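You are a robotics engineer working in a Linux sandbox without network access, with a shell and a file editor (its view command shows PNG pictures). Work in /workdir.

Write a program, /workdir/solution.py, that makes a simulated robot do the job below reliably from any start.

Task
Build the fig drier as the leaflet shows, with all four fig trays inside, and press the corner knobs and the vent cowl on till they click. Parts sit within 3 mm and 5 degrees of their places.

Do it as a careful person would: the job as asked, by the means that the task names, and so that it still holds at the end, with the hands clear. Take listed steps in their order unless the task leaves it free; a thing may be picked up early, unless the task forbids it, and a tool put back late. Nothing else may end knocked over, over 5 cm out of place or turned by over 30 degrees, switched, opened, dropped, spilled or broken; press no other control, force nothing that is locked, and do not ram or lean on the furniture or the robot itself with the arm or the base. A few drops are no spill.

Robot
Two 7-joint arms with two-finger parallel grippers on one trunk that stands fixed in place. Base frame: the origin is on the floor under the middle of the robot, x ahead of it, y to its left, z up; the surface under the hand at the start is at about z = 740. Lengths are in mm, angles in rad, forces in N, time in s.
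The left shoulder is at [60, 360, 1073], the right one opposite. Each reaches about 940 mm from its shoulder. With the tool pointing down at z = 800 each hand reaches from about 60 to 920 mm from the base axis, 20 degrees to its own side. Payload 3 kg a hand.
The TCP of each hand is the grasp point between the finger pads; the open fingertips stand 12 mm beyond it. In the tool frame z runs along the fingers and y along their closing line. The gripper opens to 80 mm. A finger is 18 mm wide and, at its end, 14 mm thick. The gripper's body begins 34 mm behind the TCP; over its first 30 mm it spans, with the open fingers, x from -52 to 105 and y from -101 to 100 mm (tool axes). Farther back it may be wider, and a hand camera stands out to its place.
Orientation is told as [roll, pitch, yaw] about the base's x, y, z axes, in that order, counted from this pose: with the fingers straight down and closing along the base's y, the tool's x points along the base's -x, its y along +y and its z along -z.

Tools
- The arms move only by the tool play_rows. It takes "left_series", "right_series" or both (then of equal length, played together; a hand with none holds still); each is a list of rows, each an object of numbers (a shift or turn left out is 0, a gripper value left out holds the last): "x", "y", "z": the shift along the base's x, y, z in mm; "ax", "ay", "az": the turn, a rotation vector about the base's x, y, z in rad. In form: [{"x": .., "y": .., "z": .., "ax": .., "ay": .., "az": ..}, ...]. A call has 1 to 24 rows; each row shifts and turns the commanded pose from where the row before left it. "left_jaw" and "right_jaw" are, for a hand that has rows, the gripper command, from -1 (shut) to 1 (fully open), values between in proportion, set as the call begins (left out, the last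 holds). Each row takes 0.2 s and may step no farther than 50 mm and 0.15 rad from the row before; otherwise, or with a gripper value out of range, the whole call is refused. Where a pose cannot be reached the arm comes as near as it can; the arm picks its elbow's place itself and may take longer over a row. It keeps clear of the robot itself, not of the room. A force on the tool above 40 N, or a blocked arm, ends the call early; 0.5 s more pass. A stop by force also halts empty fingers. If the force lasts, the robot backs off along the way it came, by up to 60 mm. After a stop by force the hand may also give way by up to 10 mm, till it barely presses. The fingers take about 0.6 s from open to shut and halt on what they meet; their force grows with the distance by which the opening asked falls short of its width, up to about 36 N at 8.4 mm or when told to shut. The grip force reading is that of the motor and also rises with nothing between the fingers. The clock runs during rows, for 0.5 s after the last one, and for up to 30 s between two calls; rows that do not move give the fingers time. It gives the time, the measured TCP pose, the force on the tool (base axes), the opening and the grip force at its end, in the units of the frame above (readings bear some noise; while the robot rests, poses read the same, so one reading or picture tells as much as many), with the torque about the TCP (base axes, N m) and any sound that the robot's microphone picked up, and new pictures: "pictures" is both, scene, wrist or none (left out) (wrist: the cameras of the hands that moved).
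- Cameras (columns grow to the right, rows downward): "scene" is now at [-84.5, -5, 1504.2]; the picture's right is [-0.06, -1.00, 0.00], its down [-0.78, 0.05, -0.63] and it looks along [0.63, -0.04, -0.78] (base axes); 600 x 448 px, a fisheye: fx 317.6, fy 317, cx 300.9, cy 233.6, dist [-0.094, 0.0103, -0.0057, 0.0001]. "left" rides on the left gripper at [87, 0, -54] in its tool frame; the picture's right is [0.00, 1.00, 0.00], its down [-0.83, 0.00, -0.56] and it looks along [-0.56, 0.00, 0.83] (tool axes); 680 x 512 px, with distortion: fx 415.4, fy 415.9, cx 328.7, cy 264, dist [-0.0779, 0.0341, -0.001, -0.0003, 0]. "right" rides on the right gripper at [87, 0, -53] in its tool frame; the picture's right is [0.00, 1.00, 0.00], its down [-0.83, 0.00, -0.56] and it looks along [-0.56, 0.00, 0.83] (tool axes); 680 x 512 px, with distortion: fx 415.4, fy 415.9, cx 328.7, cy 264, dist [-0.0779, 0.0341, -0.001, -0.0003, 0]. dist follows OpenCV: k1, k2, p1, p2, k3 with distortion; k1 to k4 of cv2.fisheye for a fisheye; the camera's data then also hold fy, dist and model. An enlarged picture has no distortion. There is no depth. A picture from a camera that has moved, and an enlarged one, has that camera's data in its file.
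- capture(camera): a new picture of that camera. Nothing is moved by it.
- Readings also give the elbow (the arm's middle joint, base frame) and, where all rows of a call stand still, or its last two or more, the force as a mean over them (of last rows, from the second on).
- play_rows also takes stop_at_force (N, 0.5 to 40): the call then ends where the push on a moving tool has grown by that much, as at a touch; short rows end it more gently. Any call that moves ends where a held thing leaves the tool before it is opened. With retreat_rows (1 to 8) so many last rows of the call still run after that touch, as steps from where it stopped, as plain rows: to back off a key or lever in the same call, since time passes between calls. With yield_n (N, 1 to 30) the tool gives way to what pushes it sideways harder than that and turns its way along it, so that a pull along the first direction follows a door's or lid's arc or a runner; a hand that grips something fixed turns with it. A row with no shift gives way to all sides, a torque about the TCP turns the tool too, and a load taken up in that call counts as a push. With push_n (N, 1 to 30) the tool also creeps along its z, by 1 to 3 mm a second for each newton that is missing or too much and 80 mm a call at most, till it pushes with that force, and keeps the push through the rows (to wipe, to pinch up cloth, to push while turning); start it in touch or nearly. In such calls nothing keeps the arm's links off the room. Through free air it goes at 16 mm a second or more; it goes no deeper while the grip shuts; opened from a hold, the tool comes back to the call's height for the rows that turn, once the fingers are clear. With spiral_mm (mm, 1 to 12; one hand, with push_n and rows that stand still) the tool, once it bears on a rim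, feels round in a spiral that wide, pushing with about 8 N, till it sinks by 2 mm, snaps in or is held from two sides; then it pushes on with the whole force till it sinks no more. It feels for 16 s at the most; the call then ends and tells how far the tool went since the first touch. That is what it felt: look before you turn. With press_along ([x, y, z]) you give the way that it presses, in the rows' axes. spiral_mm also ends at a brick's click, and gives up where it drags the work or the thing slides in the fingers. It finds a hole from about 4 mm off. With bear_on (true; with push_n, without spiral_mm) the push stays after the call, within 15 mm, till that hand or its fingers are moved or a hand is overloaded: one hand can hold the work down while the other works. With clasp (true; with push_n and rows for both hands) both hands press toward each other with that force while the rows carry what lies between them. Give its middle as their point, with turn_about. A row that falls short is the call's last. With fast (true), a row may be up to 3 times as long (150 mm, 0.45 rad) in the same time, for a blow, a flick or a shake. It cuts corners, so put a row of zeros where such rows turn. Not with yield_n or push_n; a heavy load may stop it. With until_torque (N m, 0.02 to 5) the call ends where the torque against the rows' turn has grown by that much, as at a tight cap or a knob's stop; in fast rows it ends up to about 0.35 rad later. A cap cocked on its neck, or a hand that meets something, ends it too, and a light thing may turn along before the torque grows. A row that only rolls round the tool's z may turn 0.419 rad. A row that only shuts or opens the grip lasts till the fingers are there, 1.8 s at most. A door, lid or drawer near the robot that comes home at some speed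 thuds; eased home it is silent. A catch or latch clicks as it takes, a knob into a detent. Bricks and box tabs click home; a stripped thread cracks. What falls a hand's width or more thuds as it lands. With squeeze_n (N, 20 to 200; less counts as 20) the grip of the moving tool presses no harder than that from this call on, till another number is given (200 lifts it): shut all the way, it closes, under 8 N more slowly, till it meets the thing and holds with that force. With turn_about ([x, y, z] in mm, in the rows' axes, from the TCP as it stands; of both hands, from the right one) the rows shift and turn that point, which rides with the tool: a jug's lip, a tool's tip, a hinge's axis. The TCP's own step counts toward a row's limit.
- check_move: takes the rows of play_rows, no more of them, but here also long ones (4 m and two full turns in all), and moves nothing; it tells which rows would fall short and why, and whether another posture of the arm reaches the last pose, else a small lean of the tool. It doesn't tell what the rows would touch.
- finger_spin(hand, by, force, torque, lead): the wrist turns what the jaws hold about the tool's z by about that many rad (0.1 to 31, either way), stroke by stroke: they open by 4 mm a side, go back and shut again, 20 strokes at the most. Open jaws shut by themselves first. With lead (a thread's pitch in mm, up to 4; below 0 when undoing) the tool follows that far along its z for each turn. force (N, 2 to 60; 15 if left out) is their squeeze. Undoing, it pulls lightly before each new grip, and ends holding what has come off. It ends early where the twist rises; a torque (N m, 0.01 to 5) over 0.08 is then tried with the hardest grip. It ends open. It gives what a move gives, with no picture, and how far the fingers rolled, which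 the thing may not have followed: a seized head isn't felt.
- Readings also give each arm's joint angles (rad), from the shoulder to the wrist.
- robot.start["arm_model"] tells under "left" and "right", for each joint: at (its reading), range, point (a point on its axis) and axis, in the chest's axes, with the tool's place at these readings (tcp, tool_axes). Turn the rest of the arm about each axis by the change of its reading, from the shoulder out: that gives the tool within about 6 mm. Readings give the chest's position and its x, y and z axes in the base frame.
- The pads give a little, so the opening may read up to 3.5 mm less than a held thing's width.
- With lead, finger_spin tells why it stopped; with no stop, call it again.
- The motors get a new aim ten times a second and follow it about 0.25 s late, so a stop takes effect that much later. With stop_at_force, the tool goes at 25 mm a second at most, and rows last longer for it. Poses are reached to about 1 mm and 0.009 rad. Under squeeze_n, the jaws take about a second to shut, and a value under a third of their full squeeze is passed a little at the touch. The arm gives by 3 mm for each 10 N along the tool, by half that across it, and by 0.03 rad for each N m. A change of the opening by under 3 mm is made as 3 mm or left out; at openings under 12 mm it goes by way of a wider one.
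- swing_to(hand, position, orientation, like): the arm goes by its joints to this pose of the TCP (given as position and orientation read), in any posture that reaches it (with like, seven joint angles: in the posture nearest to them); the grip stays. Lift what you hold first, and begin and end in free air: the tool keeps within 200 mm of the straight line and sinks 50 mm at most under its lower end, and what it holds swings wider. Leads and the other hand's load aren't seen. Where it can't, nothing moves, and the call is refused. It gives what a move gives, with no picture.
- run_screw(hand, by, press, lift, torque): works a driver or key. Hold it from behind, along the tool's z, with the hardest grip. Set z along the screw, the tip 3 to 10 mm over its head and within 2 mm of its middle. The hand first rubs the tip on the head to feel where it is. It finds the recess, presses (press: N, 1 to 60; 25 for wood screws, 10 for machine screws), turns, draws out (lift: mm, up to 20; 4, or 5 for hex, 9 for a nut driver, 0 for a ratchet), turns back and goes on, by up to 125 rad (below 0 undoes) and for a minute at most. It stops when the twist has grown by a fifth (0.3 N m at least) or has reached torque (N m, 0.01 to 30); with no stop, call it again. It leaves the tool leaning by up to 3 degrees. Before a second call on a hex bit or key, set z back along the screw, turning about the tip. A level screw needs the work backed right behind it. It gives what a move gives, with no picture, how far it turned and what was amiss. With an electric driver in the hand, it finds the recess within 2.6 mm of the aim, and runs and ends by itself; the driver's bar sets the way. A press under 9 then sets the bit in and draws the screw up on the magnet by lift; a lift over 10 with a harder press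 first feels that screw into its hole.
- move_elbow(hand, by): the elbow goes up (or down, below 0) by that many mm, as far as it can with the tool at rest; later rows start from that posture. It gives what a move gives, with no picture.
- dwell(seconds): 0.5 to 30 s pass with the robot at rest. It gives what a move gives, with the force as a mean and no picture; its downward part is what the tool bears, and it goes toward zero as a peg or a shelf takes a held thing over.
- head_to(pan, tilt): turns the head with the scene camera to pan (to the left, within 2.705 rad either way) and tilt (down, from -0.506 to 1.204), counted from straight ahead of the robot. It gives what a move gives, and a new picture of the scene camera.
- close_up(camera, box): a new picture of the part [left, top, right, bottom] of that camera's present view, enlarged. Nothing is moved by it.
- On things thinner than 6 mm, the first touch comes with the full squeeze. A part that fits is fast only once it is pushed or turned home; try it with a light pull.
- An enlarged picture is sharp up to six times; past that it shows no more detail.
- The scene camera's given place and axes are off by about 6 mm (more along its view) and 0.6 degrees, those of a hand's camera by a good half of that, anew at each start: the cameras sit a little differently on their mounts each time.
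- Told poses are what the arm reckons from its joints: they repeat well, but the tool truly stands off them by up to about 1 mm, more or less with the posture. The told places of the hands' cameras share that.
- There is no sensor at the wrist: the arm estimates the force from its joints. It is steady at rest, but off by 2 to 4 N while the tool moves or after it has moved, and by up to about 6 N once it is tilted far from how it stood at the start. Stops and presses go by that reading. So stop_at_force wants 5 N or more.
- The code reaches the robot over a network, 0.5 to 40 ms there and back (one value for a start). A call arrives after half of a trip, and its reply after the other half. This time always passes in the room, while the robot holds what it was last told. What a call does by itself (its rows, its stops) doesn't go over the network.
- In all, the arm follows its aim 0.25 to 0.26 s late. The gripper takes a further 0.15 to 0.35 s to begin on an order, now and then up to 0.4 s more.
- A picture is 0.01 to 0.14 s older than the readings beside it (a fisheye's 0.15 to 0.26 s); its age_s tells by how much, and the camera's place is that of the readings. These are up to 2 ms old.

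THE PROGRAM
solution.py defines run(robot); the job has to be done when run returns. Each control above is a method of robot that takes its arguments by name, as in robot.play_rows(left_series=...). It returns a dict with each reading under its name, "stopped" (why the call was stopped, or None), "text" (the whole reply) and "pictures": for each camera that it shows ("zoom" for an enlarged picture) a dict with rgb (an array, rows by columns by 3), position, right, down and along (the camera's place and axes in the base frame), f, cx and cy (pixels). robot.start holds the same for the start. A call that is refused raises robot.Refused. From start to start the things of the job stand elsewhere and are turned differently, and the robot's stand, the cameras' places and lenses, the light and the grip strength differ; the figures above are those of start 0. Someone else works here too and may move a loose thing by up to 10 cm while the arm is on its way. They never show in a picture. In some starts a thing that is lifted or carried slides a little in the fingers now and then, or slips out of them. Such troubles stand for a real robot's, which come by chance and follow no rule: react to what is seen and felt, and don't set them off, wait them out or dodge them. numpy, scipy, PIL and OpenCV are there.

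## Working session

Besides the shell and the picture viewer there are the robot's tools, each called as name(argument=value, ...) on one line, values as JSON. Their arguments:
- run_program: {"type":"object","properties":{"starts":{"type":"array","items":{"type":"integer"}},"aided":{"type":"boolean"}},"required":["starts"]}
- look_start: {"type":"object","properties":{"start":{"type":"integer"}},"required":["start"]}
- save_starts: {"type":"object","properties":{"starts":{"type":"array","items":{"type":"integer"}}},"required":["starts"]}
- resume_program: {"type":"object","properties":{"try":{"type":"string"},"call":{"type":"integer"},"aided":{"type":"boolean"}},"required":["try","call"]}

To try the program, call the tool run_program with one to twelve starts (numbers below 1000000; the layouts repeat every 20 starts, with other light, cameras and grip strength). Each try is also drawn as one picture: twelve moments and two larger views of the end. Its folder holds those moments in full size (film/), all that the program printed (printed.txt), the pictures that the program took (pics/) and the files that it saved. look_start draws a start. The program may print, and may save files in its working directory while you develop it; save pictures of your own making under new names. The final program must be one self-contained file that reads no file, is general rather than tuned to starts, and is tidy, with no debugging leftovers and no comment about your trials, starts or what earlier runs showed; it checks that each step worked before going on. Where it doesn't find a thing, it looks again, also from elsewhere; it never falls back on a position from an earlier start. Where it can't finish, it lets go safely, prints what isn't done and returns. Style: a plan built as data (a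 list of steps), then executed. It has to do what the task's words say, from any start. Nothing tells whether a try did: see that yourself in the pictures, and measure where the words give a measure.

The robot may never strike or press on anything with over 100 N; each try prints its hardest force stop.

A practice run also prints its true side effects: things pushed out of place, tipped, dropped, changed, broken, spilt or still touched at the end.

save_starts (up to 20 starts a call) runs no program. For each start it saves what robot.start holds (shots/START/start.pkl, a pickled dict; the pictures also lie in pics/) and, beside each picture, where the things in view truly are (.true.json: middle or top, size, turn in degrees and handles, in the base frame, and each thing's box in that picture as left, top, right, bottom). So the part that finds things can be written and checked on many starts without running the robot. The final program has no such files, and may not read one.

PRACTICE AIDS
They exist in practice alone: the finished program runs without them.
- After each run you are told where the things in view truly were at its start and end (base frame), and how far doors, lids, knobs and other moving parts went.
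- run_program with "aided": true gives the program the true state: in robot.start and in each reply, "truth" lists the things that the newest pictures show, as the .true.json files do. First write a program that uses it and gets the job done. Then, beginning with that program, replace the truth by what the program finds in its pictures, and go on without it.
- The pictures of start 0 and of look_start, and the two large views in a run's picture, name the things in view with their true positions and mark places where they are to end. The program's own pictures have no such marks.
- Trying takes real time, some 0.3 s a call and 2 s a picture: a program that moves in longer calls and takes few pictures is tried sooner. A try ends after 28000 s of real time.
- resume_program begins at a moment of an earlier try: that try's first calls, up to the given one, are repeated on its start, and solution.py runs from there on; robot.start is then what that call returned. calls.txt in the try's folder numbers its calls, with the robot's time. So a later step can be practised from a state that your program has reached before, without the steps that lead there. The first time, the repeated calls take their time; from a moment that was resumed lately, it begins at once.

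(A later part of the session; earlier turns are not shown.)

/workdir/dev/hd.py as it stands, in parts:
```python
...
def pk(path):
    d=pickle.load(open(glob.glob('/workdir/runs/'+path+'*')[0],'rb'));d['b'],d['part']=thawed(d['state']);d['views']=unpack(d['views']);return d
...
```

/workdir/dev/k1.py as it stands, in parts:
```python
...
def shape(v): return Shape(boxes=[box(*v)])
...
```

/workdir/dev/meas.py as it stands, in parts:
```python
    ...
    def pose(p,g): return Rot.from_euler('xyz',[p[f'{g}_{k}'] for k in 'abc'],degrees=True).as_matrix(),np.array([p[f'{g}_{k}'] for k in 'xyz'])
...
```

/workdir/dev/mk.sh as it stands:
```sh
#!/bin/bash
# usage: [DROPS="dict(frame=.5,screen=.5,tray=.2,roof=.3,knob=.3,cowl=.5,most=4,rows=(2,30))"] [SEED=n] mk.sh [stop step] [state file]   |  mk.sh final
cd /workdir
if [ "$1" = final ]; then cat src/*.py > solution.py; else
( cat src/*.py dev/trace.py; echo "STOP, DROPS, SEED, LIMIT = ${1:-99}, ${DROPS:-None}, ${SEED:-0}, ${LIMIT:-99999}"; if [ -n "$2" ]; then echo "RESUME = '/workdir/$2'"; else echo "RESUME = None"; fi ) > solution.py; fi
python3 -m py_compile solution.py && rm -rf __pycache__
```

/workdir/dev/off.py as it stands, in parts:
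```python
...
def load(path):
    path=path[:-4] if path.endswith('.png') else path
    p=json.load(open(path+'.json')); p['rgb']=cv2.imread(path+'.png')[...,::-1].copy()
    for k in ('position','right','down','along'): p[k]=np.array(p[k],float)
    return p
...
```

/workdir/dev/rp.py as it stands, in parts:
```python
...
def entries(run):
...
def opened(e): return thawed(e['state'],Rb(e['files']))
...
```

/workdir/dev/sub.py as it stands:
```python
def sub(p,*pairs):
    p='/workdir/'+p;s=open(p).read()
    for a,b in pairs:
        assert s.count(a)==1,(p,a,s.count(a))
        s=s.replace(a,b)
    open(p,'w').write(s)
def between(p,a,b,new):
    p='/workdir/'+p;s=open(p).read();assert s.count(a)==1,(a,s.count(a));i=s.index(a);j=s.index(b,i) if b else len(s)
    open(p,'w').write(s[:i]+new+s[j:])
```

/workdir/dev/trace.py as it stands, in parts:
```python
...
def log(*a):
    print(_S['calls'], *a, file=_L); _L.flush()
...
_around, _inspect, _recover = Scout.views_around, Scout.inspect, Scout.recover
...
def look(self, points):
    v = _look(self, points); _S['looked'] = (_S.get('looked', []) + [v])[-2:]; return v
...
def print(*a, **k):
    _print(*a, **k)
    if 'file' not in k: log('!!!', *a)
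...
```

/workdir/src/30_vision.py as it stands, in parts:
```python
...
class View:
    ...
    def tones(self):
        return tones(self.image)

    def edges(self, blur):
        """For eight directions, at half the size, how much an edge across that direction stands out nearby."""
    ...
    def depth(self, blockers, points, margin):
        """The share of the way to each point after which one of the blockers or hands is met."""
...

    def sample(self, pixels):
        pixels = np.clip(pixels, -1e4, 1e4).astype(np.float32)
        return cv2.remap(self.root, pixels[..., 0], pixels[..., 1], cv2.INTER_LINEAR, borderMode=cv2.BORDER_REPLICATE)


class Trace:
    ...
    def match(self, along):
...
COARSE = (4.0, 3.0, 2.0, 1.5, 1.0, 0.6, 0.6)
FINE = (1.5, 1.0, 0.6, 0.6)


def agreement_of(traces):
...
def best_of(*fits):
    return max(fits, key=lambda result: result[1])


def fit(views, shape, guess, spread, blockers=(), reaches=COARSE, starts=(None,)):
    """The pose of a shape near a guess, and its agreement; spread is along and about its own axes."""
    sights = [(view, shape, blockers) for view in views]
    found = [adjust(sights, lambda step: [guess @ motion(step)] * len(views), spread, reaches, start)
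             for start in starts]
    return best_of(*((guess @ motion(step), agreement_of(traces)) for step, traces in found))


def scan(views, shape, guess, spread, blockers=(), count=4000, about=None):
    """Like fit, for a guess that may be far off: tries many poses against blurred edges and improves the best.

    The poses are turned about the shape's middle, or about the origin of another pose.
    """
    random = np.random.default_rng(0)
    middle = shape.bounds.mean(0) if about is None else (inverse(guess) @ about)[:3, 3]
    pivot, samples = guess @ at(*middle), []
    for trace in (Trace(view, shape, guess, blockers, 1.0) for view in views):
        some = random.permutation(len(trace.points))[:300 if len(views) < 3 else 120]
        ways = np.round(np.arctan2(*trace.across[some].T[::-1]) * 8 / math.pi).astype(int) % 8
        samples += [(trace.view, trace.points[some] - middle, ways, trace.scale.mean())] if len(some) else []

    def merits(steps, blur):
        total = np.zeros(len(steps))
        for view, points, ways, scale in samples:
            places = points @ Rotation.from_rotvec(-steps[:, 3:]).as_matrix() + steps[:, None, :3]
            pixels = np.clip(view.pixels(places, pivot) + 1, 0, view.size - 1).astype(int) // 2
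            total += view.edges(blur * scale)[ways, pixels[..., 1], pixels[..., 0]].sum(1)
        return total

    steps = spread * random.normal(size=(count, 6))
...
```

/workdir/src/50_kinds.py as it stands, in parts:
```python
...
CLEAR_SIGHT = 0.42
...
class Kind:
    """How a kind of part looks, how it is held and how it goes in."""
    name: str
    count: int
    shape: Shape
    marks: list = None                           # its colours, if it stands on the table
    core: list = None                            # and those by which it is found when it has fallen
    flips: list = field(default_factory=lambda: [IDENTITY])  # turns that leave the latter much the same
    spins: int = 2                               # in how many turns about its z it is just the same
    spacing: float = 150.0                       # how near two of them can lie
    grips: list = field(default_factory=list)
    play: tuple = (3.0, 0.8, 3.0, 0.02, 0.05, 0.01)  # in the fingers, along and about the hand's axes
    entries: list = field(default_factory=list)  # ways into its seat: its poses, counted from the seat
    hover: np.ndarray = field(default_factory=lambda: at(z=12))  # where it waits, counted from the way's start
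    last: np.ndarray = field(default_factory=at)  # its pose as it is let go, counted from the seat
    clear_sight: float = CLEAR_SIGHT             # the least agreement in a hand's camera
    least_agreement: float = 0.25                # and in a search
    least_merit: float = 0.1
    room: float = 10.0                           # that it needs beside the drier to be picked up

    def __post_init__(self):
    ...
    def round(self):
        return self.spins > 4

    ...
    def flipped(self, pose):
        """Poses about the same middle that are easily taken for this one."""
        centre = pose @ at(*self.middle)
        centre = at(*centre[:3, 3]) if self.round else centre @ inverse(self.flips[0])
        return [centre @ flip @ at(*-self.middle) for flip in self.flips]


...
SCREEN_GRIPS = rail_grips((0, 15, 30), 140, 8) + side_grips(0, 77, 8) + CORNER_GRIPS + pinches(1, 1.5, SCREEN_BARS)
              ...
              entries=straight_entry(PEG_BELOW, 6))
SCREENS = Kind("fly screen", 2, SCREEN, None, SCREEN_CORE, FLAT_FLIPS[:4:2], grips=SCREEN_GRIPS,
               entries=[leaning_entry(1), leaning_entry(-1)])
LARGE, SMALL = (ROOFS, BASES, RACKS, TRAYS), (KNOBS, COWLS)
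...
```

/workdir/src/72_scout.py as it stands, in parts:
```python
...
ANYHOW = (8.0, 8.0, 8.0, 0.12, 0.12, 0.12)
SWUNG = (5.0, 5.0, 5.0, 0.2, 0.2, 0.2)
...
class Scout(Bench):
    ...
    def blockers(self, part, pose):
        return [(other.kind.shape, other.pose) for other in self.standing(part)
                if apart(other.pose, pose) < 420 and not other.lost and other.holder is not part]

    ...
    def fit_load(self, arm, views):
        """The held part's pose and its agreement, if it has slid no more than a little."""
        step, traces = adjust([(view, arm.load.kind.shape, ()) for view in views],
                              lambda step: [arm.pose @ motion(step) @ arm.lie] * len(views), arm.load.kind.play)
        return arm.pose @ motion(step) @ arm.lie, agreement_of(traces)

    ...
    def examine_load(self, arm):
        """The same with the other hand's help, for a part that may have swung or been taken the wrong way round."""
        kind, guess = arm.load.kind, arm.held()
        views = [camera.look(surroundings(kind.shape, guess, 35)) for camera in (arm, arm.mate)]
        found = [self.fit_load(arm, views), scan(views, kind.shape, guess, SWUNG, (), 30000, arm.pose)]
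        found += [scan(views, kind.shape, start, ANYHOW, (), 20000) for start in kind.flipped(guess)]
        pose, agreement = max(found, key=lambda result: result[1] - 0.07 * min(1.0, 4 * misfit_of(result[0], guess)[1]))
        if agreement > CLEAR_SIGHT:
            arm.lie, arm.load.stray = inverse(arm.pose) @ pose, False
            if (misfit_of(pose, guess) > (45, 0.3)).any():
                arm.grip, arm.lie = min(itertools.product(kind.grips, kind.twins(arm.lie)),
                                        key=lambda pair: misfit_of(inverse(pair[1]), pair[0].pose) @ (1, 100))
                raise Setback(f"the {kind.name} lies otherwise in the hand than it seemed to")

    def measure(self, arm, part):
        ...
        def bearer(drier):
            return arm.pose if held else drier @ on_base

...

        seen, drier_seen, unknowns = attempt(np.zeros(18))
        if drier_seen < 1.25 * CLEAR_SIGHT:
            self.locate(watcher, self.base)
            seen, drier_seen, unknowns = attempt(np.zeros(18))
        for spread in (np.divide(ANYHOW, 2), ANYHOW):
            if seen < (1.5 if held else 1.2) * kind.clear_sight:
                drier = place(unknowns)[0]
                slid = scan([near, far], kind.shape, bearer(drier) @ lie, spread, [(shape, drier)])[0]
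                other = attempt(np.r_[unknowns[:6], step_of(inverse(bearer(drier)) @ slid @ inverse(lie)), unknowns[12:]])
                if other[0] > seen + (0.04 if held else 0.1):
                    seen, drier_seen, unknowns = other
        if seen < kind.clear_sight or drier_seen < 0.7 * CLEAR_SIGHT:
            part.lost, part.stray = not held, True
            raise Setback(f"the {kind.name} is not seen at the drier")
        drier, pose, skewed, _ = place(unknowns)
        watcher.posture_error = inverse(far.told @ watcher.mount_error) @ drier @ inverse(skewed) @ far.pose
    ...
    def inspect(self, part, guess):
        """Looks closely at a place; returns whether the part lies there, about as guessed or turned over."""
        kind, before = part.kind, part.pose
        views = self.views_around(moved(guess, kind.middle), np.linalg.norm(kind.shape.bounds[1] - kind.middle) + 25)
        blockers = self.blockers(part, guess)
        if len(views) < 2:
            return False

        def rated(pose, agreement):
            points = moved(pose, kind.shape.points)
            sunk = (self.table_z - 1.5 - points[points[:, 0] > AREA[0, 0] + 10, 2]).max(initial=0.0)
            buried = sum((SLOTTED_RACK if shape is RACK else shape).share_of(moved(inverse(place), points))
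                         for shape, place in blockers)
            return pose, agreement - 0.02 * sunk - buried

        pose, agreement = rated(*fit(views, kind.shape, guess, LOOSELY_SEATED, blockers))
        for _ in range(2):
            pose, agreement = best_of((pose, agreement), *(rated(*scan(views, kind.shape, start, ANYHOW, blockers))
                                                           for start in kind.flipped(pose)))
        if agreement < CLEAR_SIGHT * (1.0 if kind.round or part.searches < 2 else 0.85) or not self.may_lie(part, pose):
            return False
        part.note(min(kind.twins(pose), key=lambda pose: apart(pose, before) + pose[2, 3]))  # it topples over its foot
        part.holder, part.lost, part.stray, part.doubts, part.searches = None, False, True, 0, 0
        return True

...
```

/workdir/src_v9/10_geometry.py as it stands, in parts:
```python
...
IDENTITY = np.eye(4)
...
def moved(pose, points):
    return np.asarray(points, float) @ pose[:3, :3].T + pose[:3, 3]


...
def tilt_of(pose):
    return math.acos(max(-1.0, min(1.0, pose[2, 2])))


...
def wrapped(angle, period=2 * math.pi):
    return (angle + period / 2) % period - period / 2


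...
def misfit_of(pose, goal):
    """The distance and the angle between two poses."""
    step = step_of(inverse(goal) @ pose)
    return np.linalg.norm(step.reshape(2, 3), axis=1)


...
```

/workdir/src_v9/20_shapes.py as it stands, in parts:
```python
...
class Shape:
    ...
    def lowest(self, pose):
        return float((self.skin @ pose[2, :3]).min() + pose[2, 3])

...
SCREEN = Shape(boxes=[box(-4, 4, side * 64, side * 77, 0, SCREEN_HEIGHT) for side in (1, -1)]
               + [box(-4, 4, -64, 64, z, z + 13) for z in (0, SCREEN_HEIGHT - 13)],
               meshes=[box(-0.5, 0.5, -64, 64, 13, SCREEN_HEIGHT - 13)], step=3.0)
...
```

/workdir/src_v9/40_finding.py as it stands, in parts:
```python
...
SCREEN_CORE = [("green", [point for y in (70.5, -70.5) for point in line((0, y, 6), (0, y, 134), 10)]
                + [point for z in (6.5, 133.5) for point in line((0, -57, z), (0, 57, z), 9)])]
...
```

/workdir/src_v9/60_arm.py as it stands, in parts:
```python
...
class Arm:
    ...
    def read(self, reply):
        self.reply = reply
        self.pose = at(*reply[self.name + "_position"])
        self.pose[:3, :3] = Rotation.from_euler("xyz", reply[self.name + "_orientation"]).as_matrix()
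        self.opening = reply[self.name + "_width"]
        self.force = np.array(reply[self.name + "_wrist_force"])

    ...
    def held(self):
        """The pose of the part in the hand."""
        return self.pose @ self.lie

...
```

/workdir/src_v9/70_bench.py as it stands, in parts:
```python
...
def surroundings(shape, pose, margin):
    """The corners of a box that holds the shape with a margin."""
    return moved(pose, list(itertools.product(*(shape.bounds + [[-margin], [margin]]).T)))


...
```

```bash
cd /workdir && cat dev/i4.py; cat dev/i1.py; python3 - <<'E'
exec(open('dev/sub.py').read())
sub('src/30_vision.py',
('''    def sample(self, pixels):''','''    def tint(self, tone, points, pose):
        """How much the picture has this colour at points that are given in the frame of pose."""
        pixels = np.clip(self.pixels(points, pose), 0, self.size - 1).astype(int)
        return self.tones[tone][pixels[..., 1], pixels[..., 0]]

    def sample(self, pixels):'''),
('''def scan(views, shape, guess, spread, blockers=(), count=4000, about=None):
    """Like fit, for a guess that may be far off: tries many poses against blurred edges and improves the best.

    The poses are turned about the shape's middle, or about the origin of another pose.
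    """''','''def scan(views, shape, guess, spread, blockers=(), count=4000, about=None, colours=()):
    """Like fit, for a guess that may be far off: tries many poses against blurred edges and improves the best.

    The poses are turned about the shape's middle, or about the origin of another pose. The shape's colours,
    each a tone and points that have it, count beside its edges.
    """'''),
('''        total = np.zeros(len(steps))
        for view, points, ways, scale in samples:
            places = points @ Rotation.from_rotvec(-steps[:, 3:]).as_matrix() + steps[:, None, :3]
            pixels = np.clip(view.pixels(places, pivot) + 1, 0, view.size - 1).astype(int) // 2
            total += view.edges(blur * scale)[ways, pixels[..., 1], pixels[..., 0]].sum(1)
        return total
''','''        total, turned, shifted = np.zeros(len(steps)), Rotation.from_rotvec(-steps[:, 3:]).as_matrix(), steps[:, None, :3]
        for view, points, ways, scale in samples:
            pixels = np.clip(view.pixels(points @ turned + shifted, pivot) + 1, 0, view.size - 1).astype(int) // 2
            total += view.edges(blur * scale)[ways, pixels[..., 1], pixels[..., 0]].sum(1)
            for tone, spots in colours:
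                total += view.tint(tone, (spots - middle) @ turned + shifted, pivot).mean(1) * len(points) * TINT
        return total
'''),
('''FINE = (1.5, 1.0, 0.6, 0.6)
''','''FINE = (1.5, 1.0, 0.6, 0.6)
TINT = 0.2
'''))
E
cat > dev/e2.py <<'E'
# scans of examine_load with colours, on exam pkls and saved line_up measurements
exec(open('/workdir/dev/rp.py').read())
import sys
cases=[]
for f in ('052_start78/exam0461','052_start78/exam0476'):
    d=pk(f); b=d['b']; arm=[a for a in b.arms if a.load][0]; cases.append((f,arm,d['views'],d['truth']))
for run,calls in (('048_start78',(233,477,488,498)),('048_start79',(425,)),('048_start76',(220,447)),('048_start75',(190,275,339)),('048_start74',(137,1353))):
    for e in entries(run):
        if e['calls'] in calls:
            b,arm,part=opened(e); cases.append((f"{run} {e['calls']}",arm,[a.look(surroundings(part.kind.shape,arm.held(),35)) for a in (arm,arm.mate)],e['truth']))
for name,arm,views,truth in cases:
    kind,guess=arm.load.kind,arm.held()
    T=min([x for x in truth if x['name']==kind.name],key=lambda x:np.linalg.norm(np.array(x['centre'])-moved(guess,kind.middle)))
    print(name,kind.name,T['centre'],T['tilt'])
    for TINT in (0.0,0.1,0.3,1.0):
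        col=kind.core[:1]
        F=[scan(views,kind.shape,guess,SWUNG,(),30000,arm.pose,col)]+[scan(views,kind.shape,s,ANYHOW,(),20000,None,col) for s in kind.flipped(guess)[:(2 if kind is SCREENS else 6):(1 if kind is SCREENS else 5)]]
        print('  ',TINT,' | '.join('q%.0f t%.0f/%.0f e%.0f'%(100*q,*[100*v.tint(*col[0],p).mean() for v in views],np.linalg.norm(moved(p,kind.middle)-T['centre'])) for p,q in F),flush=True)
E
python3 dev/e2.py 2>&1 | head -80
```

```text
exec(open('/workdir/dev/hd.py').read())
import re
k=0
for f in sorted(glob.glob('/workdir/runs/03[3-9]*/log.txt')):
    for l in open(f):
        m=re.match(r'(\d+) !!! inspect (\w+ \w+) True q \[([\d.]+).*mid \[(.*?)\] tilt (\d+) (.*) \d+s',l)
        if m:
            k+=1
            if k%2!=int(sys.argv[1]): continue
            name=f.split('/')[-2]+'/insp%04d'%int(m[1])
            try: d=pk(name)
            except Exception as e: print(name,'ERR',e); continue
            b,part=d['b'],d['part']; b.views_around=lambda *a:d['views']
            if not hasattr(part,'searches'): part.searches=1
            g=d['guess']
            if g is None or np.shape(g)!=(4,4): continue
            ok=_inspect(b,part,g)
            print(name,m[2],ok,'q',m[3],'dmid',np.round(moved(part.pose,part.kind.middle)-np.array(m[4].split(),float)),'tilt %.0f'%np.degrees(tilt_of(part.pose)),'was',m[5],flush=True)
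exec(open('/workdir/dev/hd.py').read())
for name in sys.argv[1:]:
    d=pk(name); b,part=d['b'],d['part']; b.views_around=lambda *a:d['views']
    t=time.time(); before=part.pose
    ok=_inspect(b,part,d['guess'])
    print(name,ok,'on base',six(inverse(b.base.pose)@part.pose),'before',six(inverse(b.base.pose)@before),'%.0fs'%(time.time()-t),flush=True)
052_start78/exam0461 fly screen [619.0, 256.0, 985.0] 45
   0.0 q60 t79/85 e10 | q62 t100/79 e12 | q51 t100/53 e15
   0.1 q38 t100/83 e8 | q38 t100/82 e8 | q54 t100/95 e3
   0.3 q44 t96/88 e8 | q45 t98/87 e9 | q56 t100/93 e2
   1.0 q40 t100/79 e8 | q59 t77/94 e6 | q50 t98/94 e6
052_start78/exam0476 fly screen [653.0, 109.0, 1002.0] 85
   0.0 q40 t71/53 e8 | q62 t100/47 e12 | q64 t100/95 e3
   0.1 q46 t71/53 e9 | q40 t70/67 e8 | q65 t100/95 e3
   0.3 q39 t76/61 e9 | q44 t76/68 e9 | q64 t100/95 e3
   1.0 q28 t100/71 e3 | q43 t100/67 e6 | q64 t100/95 e3
048_start78 233 fly screen [652.0, -26.0, 1011.0] 1
   0.0 q65 t96/95 e2 | q65 t96/95 e2 | q41 t11/54 e10
   0.1 q66 t96/95 e2 | q65 t96/95 e2 | q58 t96/53 e11
   0.3 q65 t96/95 e2 | q65 t96/95 e2 | q35 t35/95 e5
   1.0 q65 t96/95 e2 | q65 t96/95 e2 | q48 t99/72 e7
048_start78 477 fly screen [644.0, 105.0, 1005.0] 90
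   0.0 q41 t81/68 e8 | q48 t95/53 e10 | q83 t95/91 e3
   0.1 q64 t95/53 e11 | q62 t95/53 e11 | q83 t95/91 e3
   0.3 q45 t57/93 e2 | q43 t57/93 e1 | q83 t95/91 e3
   1.0 q45 t56/93 e1 | q41 t60/92 e3 | q77 t95/88 e3
048_start78 488 fly screen [644.0, 102.0, 980.0] 89
   0.0 q70 t100/40 e12 | q61 t100/50 e12 | q78 t100/85 e2
   0.1 q42 t46/87 e8 | q38 t42/87 e7 | q79 t100/85 e2
   0.3 q49 t60/87 e2 | q48 t57/87 e1 | q78 t100/85 e2
   1.0 q49 t55/87 e1 | q50 t55/87 e1 | q78 t100/85 e2
048_start79 425 side frame [664.0, -99.0, 872.0] 11
   0.0 q66 t46/75 e2 | q35 t43/66 e11 | q33 t50/59 e48
   0.1 q55 t47/76 e2 | q44 t50/64 e5 | q34 t54/68 e16
   0.3 q61 t46/75 e2 | q43 t43/72 e7 | q32 t65/73 e20
   1.0 q44 t51/75 e8 | q41 t54/74 e9 | q33 t59/75 e18
048_start76 220 fly screen [632.0, 11.0, 1010.0] 1
   0.0 q53 t92/95 e6 | q49 t39/95 e10 | q56 t94/53 e10
   0.1 q51 t92/95 e6 | q58 t92/95 e6 | q51 t92/53 e11
   0.3 q55 t94/95 e6 | q55 t94/95 e6 | q47 t91/54 e12
   1.0 q64 t97/95 e4 | q63 t97/95 e4 | q35 t99/81 e7
048_start76 447 fly screen [617.0, 142.0, 1014.0] 1
   0.0 q60 t99/95 e2 | q57 t99/95 e2 | q59 t70/21 e23
   0.1 q62 t99/95 e1 | q62 t99/95 e1 | q49 t88/63 e4
   0.3 q60 t99/95 e2 | q60 t99/95 e2 | q45 t59/71 e8
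   1.0 q62 t99/95 e1 | q61 t99/95 e1 | q37 t92/77 e3
048_start75 190 side frame [775.0, -28.0, 868.0] 0
   0.0 q72 t81/65 e2 | q72 t81/65 e2 | q32 t76/70 e22
   0.1 q72 t81/65 e2 | q72 t81/65 e2 | q32 t81/70 e19
   0.3 q72 t81/65 e2 | q72 t81/65 e2 | q30 t79/82 e23
   1.0 q72 t81/64 e2 | q67 t81/68 e3 | q31 t81/88 e28
048_start75 275 side frame [616.0, 108.0, 871.0] 0
   0.0 q75 t89/50 e3 | q75 t89/50 e3 | q28 t87/65 e25
   0.1 q75 t89/50 e3 | q75 t89/50 e3 | q29 t87/49 e20
   0.3 q75 t89/50 e3 | q75 t89/50 e3 | q28 t92/65 e21
   1.0 q43 t90/47 e8 | q34 t94/59 e30 | q25 t95/69 e27
048_start75 339 fly screen [690.0, 26.0, 1013.0] 0
   0.0 q61 t95/93 e3 | q62 t95/93 e3 | q37 t76/94 e4
   0.1 q61 t95/93 e3 | q61 t95/93 e3 | q42 t74/95 e6
   0.3 q61 t95/93 e3 | q61 t95/93 e3 | q43 t79/95 e5
   1.0 q62 t95/93 e3 | q61 t95/93 e3 | q43 t78/92 e9
048_start74 137 side frame [697.0, 43.0, 867.0] 1
   0.0 q61 t86/65 e2 | q60 t86/65 e2 | q22 t62/54 e19
   0.1 q61 t86/66 e2 | q62 t86/65 e2 | q23 t77/85 e38
   0.3 q61 t86/65 e2 | q61 t86/65 e2 | q30 t90/87 e35
   1.0 q62 t86/65 e2 | q40 t88/68 e11 | q23 t89/88 e32
048_start74 1353 fly screen [639.0, 83.0, 1014.0] 1
   0.0 q67 t100/95 e3 | q67 t100/95 e3 | q50 t58/67 e14
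   0.1 q66 t100/95 e3 | q67 t100/95 e3 | q59 t100/53 e10
   0.3 q67 t100/95 e3 | q67 t100/95 e3 | q52 t100/47 e7
   1.0 q67 t100/95 e3 | q67 t100/95 e3 | q28 t100/87 e1
```

```bash
cd /workdir && python3 - <<'E'
exec(open('dev/sub.py').read())
sub('src/30_vision.py',
('''TINT = 0.2
''',''),
("* len(points) * TINT","* 0.3 * len(points)"),
('''def fit(views,''','''def tint_of(views, colours, pose):
    """How well the views show a shape's colours, each a tone and points that have it, for this pose."""
    return sum(view.tint(tone, points, pose).mean() for view in views for tone, points in colours) / len(views)


def fit(views,'''),
('''def scan(views, shape, guess, spread, blockers=(), count=4000, about=None, colours=()):
    """Like fit, for a guess that may be far off: tries many poses against blurred edges and improves the best.

    The poses are turned about the shape's middle, or about the origin of another pose. The shape's colours,
    each a tone and points that have it, count beside its edges.
    """''','''def scan(views, shape, guess, spread, blockers=(), count=4000, colours=(), about=None):
    """Like fit, for a guess that may be far off: tries many poses against blurred edges and improves the best.

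    They are turned about the shape's middle, or about another pose's origin. Colours count beside the edges.
    """'''))
sub('src/50_kinds.py',
('''    flips: list = field(default_factory=lambda: [IDENTITY])  # turns that leave the latter much the same
''','''    flips: list = field(default_factory=lambda: [IDENTITY])  # turns that leave the latter much the same
'''),
('''    grips: list = field(default_factory=list)
''','''    grips: list = field(default_factory=list)
    colours: tuple = ()                          # that tell its true edges from others
'''),
('''grips=SCREEN_GRIPS,
''','''grips=SCREEN_GRIPS, colours=SCREEN_CORE,
'''))
between('src/72_scout.py','''        found = [self.fit_load(arm, views),''','''        if agreement > CLEAR_SIGHT:
            arm.lie, arm.load.stray''','''        found = [self.fit_load(arm, views), scan(views, kind.shape, guess, SWUNG, (), 30000, kind.colours, arm.pose)]
        found += [scan(views, kind.shape, start, ANYHOW, (), 20000, kind.colours) for start in kind.flipped(guess)]
        pose, agreement = max(found, key=lambda result: result[1] + tint_of(views, kind.colours, result[0])
                              - 0.2 * min(0.25, misfit_of(result[0], guess)[1]))
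''')
sub('src/72_scout.py',
('''            pose, agreement = best_of((pose, agreement), *(rated(*scan(views, kind.shape, start, ANYHOW, blockers))
                                                           for start in kind.flipped(pose)))
''','''            found = [rated(*scan(views, kind.shape, start, ANYHOW, blockers, colours=kind.colours))
                     for start in kind.flipped(pose)]
            pose, agreement = max((pose, agreement), *found,
                                  key=lambda result: result[1] + tint_of(views, kind.colours, result[0]))
'''),
('''slid = scan([near, far], kind.shape, bearer(drier) @ lie, spread, [(shape, drier)])[0]''','''slid = scan([near, far], kind.shape, bearer(drier) @ lie, spread, [(shape, drier)])[0]'''))
E
cat > dev/i8.py <<'E'
# inspect on all saved screen inspections, with and without colours
exec(open('/workdir/dev/hd.py').read())
import re
k=0
for f in sorted(glob.glob('/workdir/runs/0[3-5]*/log.txt')):
    seen=set()
    for l in open(f):
        m=re.match(r'(\d+) !!! inspect fly screen (\w+) q \[([\d.]+).*mid \[(.*?)\] tilt (\d+) true \[(.*?)\] z(\S+) yaw(\S+) tilt(\d+)',l)
        if not m: continue
        mid=np.array(m[4].split(),float); T=np.array(m[6].split(','),float)
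        if np.linalg.norm(mid[:2]-T)>25 or (m[6],m[2]) in seen: continue
        seen.add((m[6],m[2])); k+=1
        if k%2!=int(sys.argv[1]): continue
        name=f.split('/')[-2]+'/insp%04d'%int(m[1]); out=[]
        for col in ((),SCREEN_CORE):
            try: d=pk(name)
            except Exception as e: break
            b,part=d['b'],d['part']; b.views_around=lambda *a:d['views']; SCREENS.colours=col
            if not hasattr(part,'searches'): part.searches=1
            g=d['guess']
            if g is None or np.shape(g)!=(4,4): break
            ok=_inspect(b,part,g); c=moved(part.pose,SCREENS.middle)
            yaw=np.degrees(np.arctan2(part.pose[1,1],part.pose[0,1]))
            out.append('%s e%.0f low%+.0f tilt%.0f yaw%.0f t%.0f'%(ok,np.linalg.norm(c[:2]-T),SCREEN.lowest(part.pose)-float(m[7]),np.degrees(tilt_of(part.pose)),wrapped(yaw,180),100*tint_of(d['views'],SCREEN_CORE,part.pose)) if ok else 'False')
        if out: print(name,' | '.join(out),'| true tilt',m[9],'yaw',m[8],flush=True)
E
(python3 dev/i8.py 0 > /tmp/i80.txt 2>&1 &) ; timeout 570 python3 dev/i8.py 1 > /tmp/i81.txt 2>&1; cat /tmp/i8?.txt | sort | head -60
```

```text
034_start0/insp0377 True e1 low-1 tilt3 yaw3 t96 | True e1 low-1 tilt3 yaw3 t96 | true tilt 3 yaw 3.0
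034_start13/insp0191 True e1 low-1 tilt87 yaw82 t93 | True e1 low-1 tilt87 yaw82 t93 | true tilt 92 yaw 82.0
034_start13/insp0223 True e2 low-1 tilt0 yaw0 t94 | True e2 low-1 tilt0 yaw0 t94 | true tilt 0 yaw 0.0
034_start17/insp0298 True e2 low+1 tilt1 yaw87 t71 | True e2 low+1 tilt1 yaw87 t71 | true tilt 0 yaw 87.0
034_start18/insp0206 False | False | true tilt 0 yaw 0.0
034_start18/insp0218 True e4 low-1 tilt2 yaw1 t64 | True e2 low-2 tilt1 yaw1 t69 | true tilt 0 yaw 0.0
034_start9/insp0307 True e1 low-2 tilt101 yaw24 t96 | True e1 low-2 tilt101 yaw24 t96 | true tilt 100 yaw 23.0
034_start9/insp0419 True e1 low-1 tilt103 yaw-82 t91 | True e1 low-1 tilt103 yaw-82 t91 | true tilt 102 yaw 97.0
034_start9/insp0469 True e1 low+0 tilt89 yaw-82 t91 | True e1 low+0 tilt89 yaw-82 t91 | true tilt 91 yaw 97.0
034_start9/insp0522 False | False | true tilt 90 yaw 96.0
034_start9/insp0573 True e10 low+6 tilt68 yaw5 t44 | True e2 low-0 tilt90 yaw-85 t88 | true tilt 90 yaw 95.0
034_start9/insp0621 True e1 low-0 tilt92 yaw-85 t87 | True e1 low-0 tilt92 yaw-85 t87 | true tilt 91 yaw 95.0
034_start9/insp0678 True e2 low-1 tilt106 yaw-78 t86 | True e2 low-1 tilt106 yaw-78 t86 | true tilt 106 yaw 102.0
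035_start9/insp0420 True e1 low+0 tilt90 yaw89 t93 | True e1 low+0 tilt90 yaw89 t93 | true tilt 90 yaw 88.0
035_start9/insp0479 True e1 low-1 tilt93 yaw-50 t95 | True e1 low-1 tilt93 yaw-50 t95 | true tilt 92 yaw 130.0
035_start9/insp0570 True e2 low-0 tilt92 yaw-52 t95 | True e1 low-0 tilt92 yaw-52 t95 | true tilt 92 yaw 127.0
035_start9/insp0619 True e1 low-1 tilt92 yaw-53 t94 | True e1 low-1 tilt92 yaw-52 t94 | true tilt 92 yaw 127.0
035_start9/insp0722 True e1 low-0 tilt99 yaw74 t100 | True e1 low-0 tilt99 yaw74 t100 | true tilt 99 yaw 73.0
035_start9/insp0764 True e1 low-2 tilt99 yaw71 t100 | True e1 low-2 tilt99 yaw71 t100 | true tilt 98 yaw 70.0
037_start31/insp0365 True e2 low-3 tilt3 yaw1 t90 | True e2 low-3 tilt3 yaw1 t90 | true tilt 3 yaw 0.0
038_start112/insp0176 True e1 low-2 tilt0 yaw-0 t91 | True e1 low-2 tilt0 yaw-0 t91 | true tilt 0 yaw 0.0
038_start112/insp0595 True e1 low-1 tilt97 yaw35 t100 | True e1 low-1 tilt98 yaw35 t100 | true tilt 98 yaw 35.0
040_start112/insp0688 False | True e1 low-1 tilt1 yaw86 t52 | true tilt 0 yaw 86.0
040_start112/insp0740 True e1 low-0 tilt0 yaw86 t52 | True e1 low-0 tilt0 yaw86 t52 | true tilt 0 yaw 86.0
041_start40/insp0185 True e1 low-1 tilt23 yaw-0 t100 | True e1 low-1 tilt23 yaw-0 t100 | true tilt 23 yaw 0.0
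041_start40/insp0210 True e2 low-0 tilt22 yaw-0 t100 | True e2 low-0 tilt22 yaw-0 t100 | true tilt 22 yaw 0.0
041_start40/insp0238 True e1 low-0 tilt20 yaw-0 t100 | True e1 low-0 tilt20 yaw-0 t100 | true tilt 20 yaw 0.0
041_start40/insp0263 True e1 low-0 tilt18 yaw-0 t98 | True e1 low-0 tilt18 yaw-0 t98 | true tilt 18 yaw 0.0
041_start40/insp0318 False | False | true tilt 17 yaw 0.0
041_start40/insp0351 True e1 low-1 tilt16 yaw-0 t95 | True e1 low-1 tilt16 yaw-0 t95 | true tilt 15 yaw 0.0
041_start44/insp0181 True e2 low-1 tilt0 yaw0 t92 | True e2 low-1 tilt0 yaw0 t92 | true tilt 0 yaw 0.0
041_start49/insp0309 True e1 low-2 tilt3 yaw-0 t87 | True e1 low-2 tilt3 yaw-0 t87 | true tilt 4 yaw 0.0
042_start40/insp0185 True e1 low-1 tilt23 yaw-0 t100 | True e1 low-1 tilt23 yaw-0 t100 | true tilt 23 yaw 0.0
046_start66/insp0630 False | False | true tilt 0 yaw 90.0
046_start66/insp1103 True e12 low-13 tilt91 yaw3 t31 | True e12 low-13 tilt91 yaw3 t31 | true tilt 0 yaw 90.0
046_start67/insp0270 True e2 low-1 tilt4 yaw-6 t82 | True e2 low-1 tilt4 yaw-6 t82 | true tilt 5 yaw -6.0
046_start69/insp0320 True e2 low-1 tilt32 yaw-0 t89 | True e2 low-1 tilt32 yaw-0 t89 | true tilt 32 yaw 0.0
046_start70/insp0233 True e1 low-1 tilt19 yaw0 t100 | True e1 low-1 tilt19 yaw0 t100 | true tilt 19 yaw 0.0
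046_start71/insp0242 True e2 low-0 tilt0 yaw36 t99 | True e2 low-0 tilt0 yaw36 t99 | true tilt 0 yaw 37.0
046_start71/insp0489 True e1 low-1 tilt16 yaw42 t82 | True e1 low-1 tilt16 yaw42 t82 | true tilt 16 yaw 42.0
048_start73/insp0267 False | False | true tilt 90 yaw 95.0
048_start73/insp0476 True e3 low-3 tilt90 yaw-85 t89 | True e3 low-3 tilt90 yaw-85 t89 | true tilt 90 yaw 95.0
048_start73/insp0733 True e2 low-1 tilt21 yaw29 t85 | True e2 low-1 tilt21 yaw29 t85 | true tilt 21 yaw 29.0
048_start74/insp0295 False | False | true tilt 0 yaw 0.0
048_start74/insp0321 True e4 low+0 tilt1 yaw1 t74 | True e3 low+0 tilt1 yaw0 t74 | true tilt 0 yaw 0.0
048_start74/insp0518 False | False | true tilt 100 yaw -102.0
048_start74/insp0576 True e3 low-2 tilt101 yaw78 t98 | True e3 low-2 tilt101 yaw78 t98 | true tilt 100 yaw -102.0
048_start74/insp0624 False | False | true tilt 102 yaw -101.0
048_start74/insp0856 True e3 low-2 tilt103 yaw79 t98 | True e3 low-2 tilt103 yaw79 t98 | true tilt 102 yaw -101.0
048_start74/insp0906 False | False | true tilt 100 yaw -103.0
048_start74/insp1149 True e3 low-1 tilt101 yaw76 t95 | True e3 low-1 tilt101 yaw76 t95 | true tilt 100 yaw -103.0
048_start75/insp0326 True e2 low-3 tilt0 yaw0 t88 | True e2 low-3 tilt0 yaw0 t88 | true tilt 0 yaw 0.0
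048_start75/insp0579 True e2 low-2 tilt87 yaw37 t97 | True e2 low-2 tilt87 yaw37 t97 | true tilt 88 yaw 37.0
048_start76/insp0206 True e2 low-1 tilt23 yaw-1 t100 | True e2 low-1 tilt23 yaw-1 t100 | true tilt 23 yaw -1.0
048_start76/insp0412 True e2 low-2 tilt102 yaw-3 t97 | True e2 low-2 tilt102 yaw-3 t97 | true tilt 101 yaw -3.0
048_start78/insp0219 True e1 low-1 tilt4 yaw-2 t97 | True e1 low-1 tilt4 yaw-2 t97 | true tilt 4 yaw -2.0
048_start78/insp0441 True e6 low-13 tilt94 yaw8 t63 | True e1 low-0 tilt4 yaw1 t86 | true tilt 4 yaw 1.0
```

```bash
cd /workdir && python3 - <<'E'
exec(open('dev/sub.py').read())
sub('src/72_scout.py',
('''        for _ in range(2):
            found = [rated(*scan(views, kind.shape, start, ANYHOW, blockers, colours=kind.colours))
''','''        for spread in (ANYHOW, *[np.multiply(ANYHOW, 2)] * len(kind.colours), ANYHOW):
            found = [rated(*scan(views, kind.shape, start, spread, blockers, colours=kind.colours))
'''))
E
cat > /tmp/i9.py <<'E'
exec(open('/workdir/dev/hd.py').read())
for name in sys.argv[1:]:
    d=pk(name); b,part=d['b'],d['part']; b.views_around=lambda *a:d['views']
    if not hasattr(part,'searches'): part.searches=1
    R=[]; _sc=globals().get('_sc',scan)
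    def scan(*a,**k): r=_sc(*a,**k); R.append('%.0f/%.0f'%(100*r[1],100*tint_of(d['views'],SCREEN_CORE,r[0]))); return r
    ok=_inspect(b,part,d['guess']); print(name,ok,len(d['views']),moved(d['guess'],SCREENS.middle),round(np.degrees(tilt_of(d['guess']))),moved(part.pose,SCREENS.middle),round(np.degrees(tilt_of(part.pose))),R,flush=True)
E
(python3 /tmp/i9.py 034_start18/insp0206 034_start9/insp0522 041_start40/insp0318 046_start66/insp0630 048_start73/insp0267 > /tmp/a.txt &); python3 /tmp/i9.py 048_start74/insp0295 048_start74/insp0518 048_start74/insp0624 048_start74/insp0906 046_start66/insp1103; sleep 20; cat /tmp/a.txt
```

```text
048_start74/insp0295 False 6 [644.14 -54.32 828.9 ] 0 [644.2  -55.16 961.42] 0 ['47/72', '40/66', '40/71', '44/63', '47/72', '40/66']
048_start74/insp0518 False 7 [ 602.3  -180.55  761.05] 100 [ 759.96  -76.38 1012.6 ] 0 ['42/99', '37/56', '42/99', '36/53', '42/99', '37/56']
048_start74/insp0624 False 7 [ 599.53 -181.19  758.4 ] 103 [ 600.87 -182.07  779.23] 99 ['39/98', '38/59', '39/98', '33/59', '39/98', '38/59']
048_start74/insp0906 False 7 [ 600.58 -173.42  758.47] 79 [ 594.91 -180.77  787.85] 101 ['41/95', '39/56', '41/95', '31/66', '41/95', '39/55']
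046_start66/insp1103 True 5 [695.66  91.38 831.15] 90 [694.22  90.98 822.16] 91 ['53/31', '54/41', '39/37', '39/32', '53/31', '54/41']
034_start18/insp0206 False 3 [ 827.53 -170.76  827.76] 178 [645.99 -15.86 962.45] 0 ['70/98', '67/88', '55/94', '61/84', '70/98', '60/77']
034_start9/insp0522 False 7 [ 630.01 -117.41  794.91] 89 [ 621.75 -108.98  829.04] 56 ['41/92', '27/67', '41/92', '27/66', '41/92', '27/67']
041_start40/insp0318 False 3 [ 837.49 -295.03  829.61] 162 [ 830.21 -298.68  816.3 ] 90 ['68/96', '37/98', '68/96', '49/94', '68/96', '49/94']
046_start66/insp0630 False 5 [698.89  93.65 831.8 ] 90 [ 549.61   94.24 1011.13] 0 ['19/44', '32/36', '27/48', '44/39', '17/47', '28/33']
048_start73/insp0267 False 7 [ 624.28 -148.53  783.19] 89 [ 780.62 -127.43  978.4 ] 0 ['45/88', '32/53', '45/89', '29/56', '45/88', '32/53']
```

```bash
cd /workdir && python3 - <<'E'
exec(open('dev/sub.py').read())
between('src/30_vision.py','def tint_of(','def fit(views,','''def tint_of(views, colours, pose, blockers=()):
    """By how much more than usual the views show a shape's colours, each a tone and points, for this pose."""
    total = 0.0
    for tone, points in colours:
        shown = [view.tint(tone, points, pose)[view.depth(blockers, moved(pose, points), 0.0) >= 1] for view in views]
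        total += np.concatenate([[0.0], *shown]).mean() - 0.85
    return total


''')
between('src/72_scout.py','''        for spread in (ANYHOW, *[''','''        if agreement < CLEAR_SIGHT * (1.0 if''','''        for _ in range(2):
            found = [scan(views, kind.shape, start, ANYHOW, blockers, 4000, kind.colours) for start in kind.flipped(pose)]
            pose, agreement = best_of((pose, agreement), *(rated(*result) for result in found))
''')
sub('src/72_scout.py',("return pose, agreement - 0.02 * sunk - buried","return pose, agreement + tint_of(views, kind.colours, pose, blockers) - 0.02 * sunk - buried"))
sub('dev/i8.py',("for col in ((),SCREEN_CORE):","for col in (SCREEN_CORE,):"),("100*tint_of(d['views'],SCREEN_CORE,part.pose))","85+100*tint_of(d['views'],SCREEN_CORE,part.pose,b.blockers(part,g)))"),
("if np.linalg.norm(mid[:2]-T)>25 or (m[6],m[2]) in seen: continue","far=np.linalg.norm(mid[:2]-T)>25\n        if (m[6],m[2],far) in seen: continue"),("seen.add((m[6],m[2]))","seen.add((m[6],m[2],far))"),("print(name,","print(name,'FAR' if far else '',m[2],m[3],'->',"))
E
(python3 dev/i8.py 0 > /tmp/i80.txt 2>&1 &) ; timeout 570 python3 dev/i8.py 1 > /tmp/i81.txt 2>&1; sleep 10; cat /tmp/i8?.txt | sort | sed 's/_start/_/; s/insp//; s/| true/|/' | head -80
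```

```text
034_0/0377  True 60.7 -> True e1 low-1 tilt3 yaw3 t99 | tilt 3 yaw 3.0
034_13/0191  True 47.6 -> True e1 low-1 tilt87 yaw82 t99 | tilt 92 yaw 82.0
034_13/0223  True 67.4 -> True e2 low-1 tilt0 yaw0 t99 | tilt 0 yaw 0.0
034_17/0298  True 56.2 -> True e1 low+1 tilt0 yaw87 t94 | tilt 0 yaw 87.0
034_18/0206  False 70.0 -> False | tilt 0 yaw 0.0
034_18/0218  True 56.1 -> True e2 low-2 tilt1 yaw1 t93 | tilt 0 yaw 0.0
034_9/0307  True 53.6 -> True e1 low-2 tilt101 yaw24 t99 | tilt 100 yaw 23.0
034_9/0419  True 49.7 -> True e1 low-1 tilt103 yaw-82 t99 | tilt 102 yaw 97.0
034_9/0469  True 47.3 -> True e1 low+0 tilt89 yaw-82 t99 | tilt 91 yaw 97.0
034_9/0522  True 43.8 -> True e2 low+0 tilt90 yaw-83 t99 | tilt 90 yaw 96.0
034_9/0573  True 47.6 -> True e2 low-0 tilt90 yaw-85 t99 | tilt 90 yaw 95.0
034_9/0621  True 45.5 -> True e1 low-0 tilt92 yaw-85 t99 | tilt 91 yaw 95.0
034_9/0678  True 46.9 -> True e2 low-1 tilt106 yaw-78 t99 | tilt 106 yaw 102.0
035_9/0420  True 44.1 -> True e1 low+0 tilt90 yaw89 t99 | tilt 90 yaw 88.0
035_9/0479  True 49.3 -> True e1 low-1 tilt93 yaw-50 t100 | tilt 92 yaw 130.0
035_9/0570  True 45.7 -> True e1 low-0 tilt92 yaw-52 t100 | tilt 92 yaw 127.0
035_9/0619  True 46.1 -> True e1 low-1 tilt92 yaw-52 t100 | tilt 92 yaw 127.0
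035_9/0722  True 51.0 -> True e1 low-0 tilt99 yaw74 t100 | tilt 99 yaw 73.0
035_9/0764  True 46.2 -> True e1 low-2 tilt99 yaw71 t100 | tilt 98 yaw 70.0
037_31/0365  True 59.1 -> True e2 low-3 tilt3 yaw1 t99 | tilt 3 yaw 0.0
038_112/0176  True 67.7 -> True e1 low-2 tilt0 yaw-0 t99 | tilt 0 yaw 0.0
038_112/0595  True 48.0 -> True e1 low-1 tilt98 yaw35 t99 | tilt 98 yaw 35.0
038_112/0635 FAR False 18.9 -> False | tilt 0 yaw 86.0
040_112/0688  False 38.5 -> False | tilt 0 yaw 86.0
040_112/0696 FAR False 19.3 -> False | tilt 0 yaw 86.0
040_112/0725 FAR False 21.5 -> False | tilt 0 yaw 86.0
040_112/0740  True 50.1 -> True e1 low-0 tilt0 yaw86 t93 | tilt 0 yaw 86.0
040_112/0989 FAR True 46.0 -> False | tilt 0 yaw 86.0
041_40/0185  True 67.9 -> True e1 low-1 tilt23 yaw-0 t98 | tilt 23 yaw 0.0
041_40/0210  True 68.9 -> True e2 low-0 tilt22 yaw-0 t98 | tilt 22 yaw 0.0
041_40/0238  True 72.0 -> True e1 low-0 tilt20 yaw-0 t99 | tilt 20 yaw 0.0
041_40/0263  True 69.3 -> True e1 low-0 tilt18 yaw-0 t99 | tilt 18 yaw 0.0
041_40/0318  False 67.7 -> False | tilt 17 yaw 0.0
041_40/0324 FAR True 65.8 -> True e30 low-12 tilt0 yaw0 t98 | tilt 17 yaw 0.0
041_40/0351  True 70.9 -> True e1 low-1 tilt16 yaw-0 t99 | tilt 15 yaw 0.0
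041_40/0381 FAR True 63.6 -> True e25 low-3 tilt6 yaw-0 t97 | tilt 15 yaw 0.0
041_44/0181  True 72.2 -> True e2 low-1 tilt0 yaw0 t99 | tilt 0 yaw 0.0
041_49/0309  True 66.4 -> True e1 low-2 tilt3 yaw-0 t99 | tilt 4 yaw 0.0
042_40/0185  True 64.7 -> True e1 low-1 tilt23 yaw-0 t98 | tilt 23 yaw 0.0
046_66/0576 FAR False 22.6 -> False | tilt 0 yaw 90.0
046_66/0630  False 51.5 -> False | tilt 0 yaw 90.0
046_66/1103  True 42.3 -> False | tilt 0 yaw 90.0
046_67/0270  True 54.3 -> True e2 low-1 tilt4 yaw-6 t96 | tilt 5 yaw -6.0
046_69/0320  True 51.5 -> True e2 low-1 tilt32 yaw-0 t96 | tilt 32 yaw 0.0
046_70/0233  True 66.2 -> True e1 low-1 tilt19 yaw0 t99 | tilt 19 yaw 0.0
046_71/0242  True 60.2 -> True e2 low-0 tilt0 yaw36 t99 | tilt 0 yaw 37.0
046_71/0489  True 52.6 -> True e1 low-1 tilt16 yaw42 t92 | tilt 16 yaw 42.0
048_73/0267  False 47.0 -> True e2 low-2 tilt91 yaw-85 t100 | tilt 90 yaw 95.0
048_73/0299 FAR False 27.0 -> False | tilt 90 yaw 95.0
048_73/0385 FAR False 19.1 -> False | tilt 0 yaw 0.0
048_73/0476  True 43.2 -> True e3 low-3 tilt90 yaw-85 t100 | tilt 90 yaw 95.0
048_73/0733  True 47.5 -> True e2 low-1 tilt21 yaw29 t93 | tilt 21 yaw 29.0
048_74/0295  False 49.3 -> True e3 low-1 tilt0 yaw0 t99 | tilt 0 yaw 0.0
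048_74/0321  True 51.3 -> True e3 low+0 tilt1 yaw0 t98 | tilt 0 yaw 0.0
048_74/0518  False 41.9 -> True e4 low-1 tilt101 yaw78 t100 | tilt 100 yaw -102.0
048_74/0535 FAR False 30.9 -> False | tilt 0 yaw 0.0
048_74/0551 FAR False 29.0 -> False | tilt 100 yaw -102.0
048_74/0576  True 46.9 -> True e3 low-2 tilt101 yaw78 t100 | tilt 100 yaw -102.0
048_74/0624  False 38.4 -> True e3 low-1 tilt102 yaw79 t100 | tilt 102 yaw -101.0
048_74/0640 FAR False 27.0 -> False | tilt 102 yaw -101.0
048_74/0856  True 39.1 -> True e3 low-2 tilt103 yaw79 t100 | tilt 102 yaw -101.0
048_74/0906  False 41.5 -> True e2 low-2 tilt101 yaw77 t99 | tilt 100 yaw -103.0
048_74/0922 FAR False 29.9 -> True e2 low-3 tilt101 yaw77 t100 | tilt 100 yaw -103.0
048_74/1149  True 40.2 -> True e3 low-1 tilt101 yaw76 t100 | tilt 100 yaw -103.0
048_75/0326  True 63.9 -> True e2 low-3 tilt0 yaw0 t99 | tilt 0 yaw 0.0
048_75/0579  True 51.9 -> True e2 low-2 tilt87 yaw37 t99 | tilt 88 yaw 37.0
048_76/0206  True 68.0 -> True e2 low-1 tilt23 yaw-1 t99 | tilt 23 yaw -1.0
048_76/0412  True 59.6 -> True e2 low-2 tilt102 yaw-3 t99 | tilt 101 yaw -3.0
048_78/0219  True 58.6 -> True e1 low-1 tilt4 yaw-2 t98 | tilt 4 yaw -2.0
```

```bash
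cd /workdir && tail -n 2 /tmp/i8?.txt | grep 0441; python3 - <<'E'
exec(open('dev/sub.py').read())
sub('src/72_scout.py',("spread, [(shape, drier)])[0]","spread, [(shape, drier)], 4000, kind.colours)[0]"))
E
dev/mk.sh 15 runs/048_start78/found0445.pkl
```

```text
048_start78/insp0441  True 55.3 -> True e1 low-0 tilt4 yaw1 t99 | true tilt 4 yaw 1.0
```

resume_program(try="048_start78", call=445, aided=true)

```text
start 78: the program ran to its end; ended at 784 s after 44 calls; force stops 0; side effects: none; picture: runs/053_start78/film.png
truly, at the start (base frame, mm): drier base middle [793.0, 50.0, 749.0], turned 180.0 degrees; side frame middle [835.0, -136.0, 835.0], turned 90.0 degrees; side frame middle [835.0, -284.0, 835.0], turned -90.0 degrees; fly screen middle [835.0, -180.0, 815.0], turned 0.0 degrees; fly screen middle [835.0, -230.0, 815.0], turned 0.0 degrees; fig tray middle [600.0, 162.0, 749.0], turned -93.0 degrees; fig tray middle [637.0, 476.0, 749.0], turned 56.0 degrees; fig tray middle [835.0, 301.0, 749.0], turned -107.0 degrees; fig tray middle [824.0, 532.0, 749.0], turned -78.0 degrees; drier roof middle [640.0, -178.0, 752.0], turned -94.0 degrees; corner knob middle [565.0, -454.0, 750.0], turned 121.0 degrees; corner knob middle [631.0, -364.0, 750.0], turned -103.0 degrees; corner knob middle [884.0, -407.0, 750.0], turned -34.0 degrees; corner knob middle [626.0, -312.0, 750.0], turned 180.0 degrees; vent cowl middle [669.0, -435.0, 758.0], turned 109.0 degrees
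truly, at the end (base frame, mm): drier base middle [650.0, 39.0, 749.0], turned -180.0 degrees; side frame middle [573.0, 38.0, 831.0], turned -180.0 degrees; side frame middle [728.0, 40.0, 831.0], turned 0.0 degrees; fly screen middle [650.0, 106.0, 828.0], turned 1.0 degrees; fly screen middle [651.0, -28.0, 828.0], turned 0.0 degrees; fig tray middle [651.0, 40.0, 783.0], turned 0.0 degrees; fig tray middle [651.0, 39.0, 847.0], turned 0.0 degrees; fig tray middle [651.0, 39.0, 815.0], turned -180.0 degrees; fig tray middle [650.0, 38.0, 879.0], turned -179.0 degrees; drier roof middle [640.0, -178.0, 752.0], turned -94.0 degrees; corner knob middle [565.0, -454.0, 750.0], turned 121.0 degrees; corner knob middle [631.0, -364.0, 750.0], turned -103.0 degrees; corner knob middle [626.0, -312.0, 750.0], turned 180.0 degrees; vent cowl middle [669.0, -435.0, 758.0], turned 109.0 degrees
slide the front screen down: the fly screen lies otherwise in the hand than it seemed to
```

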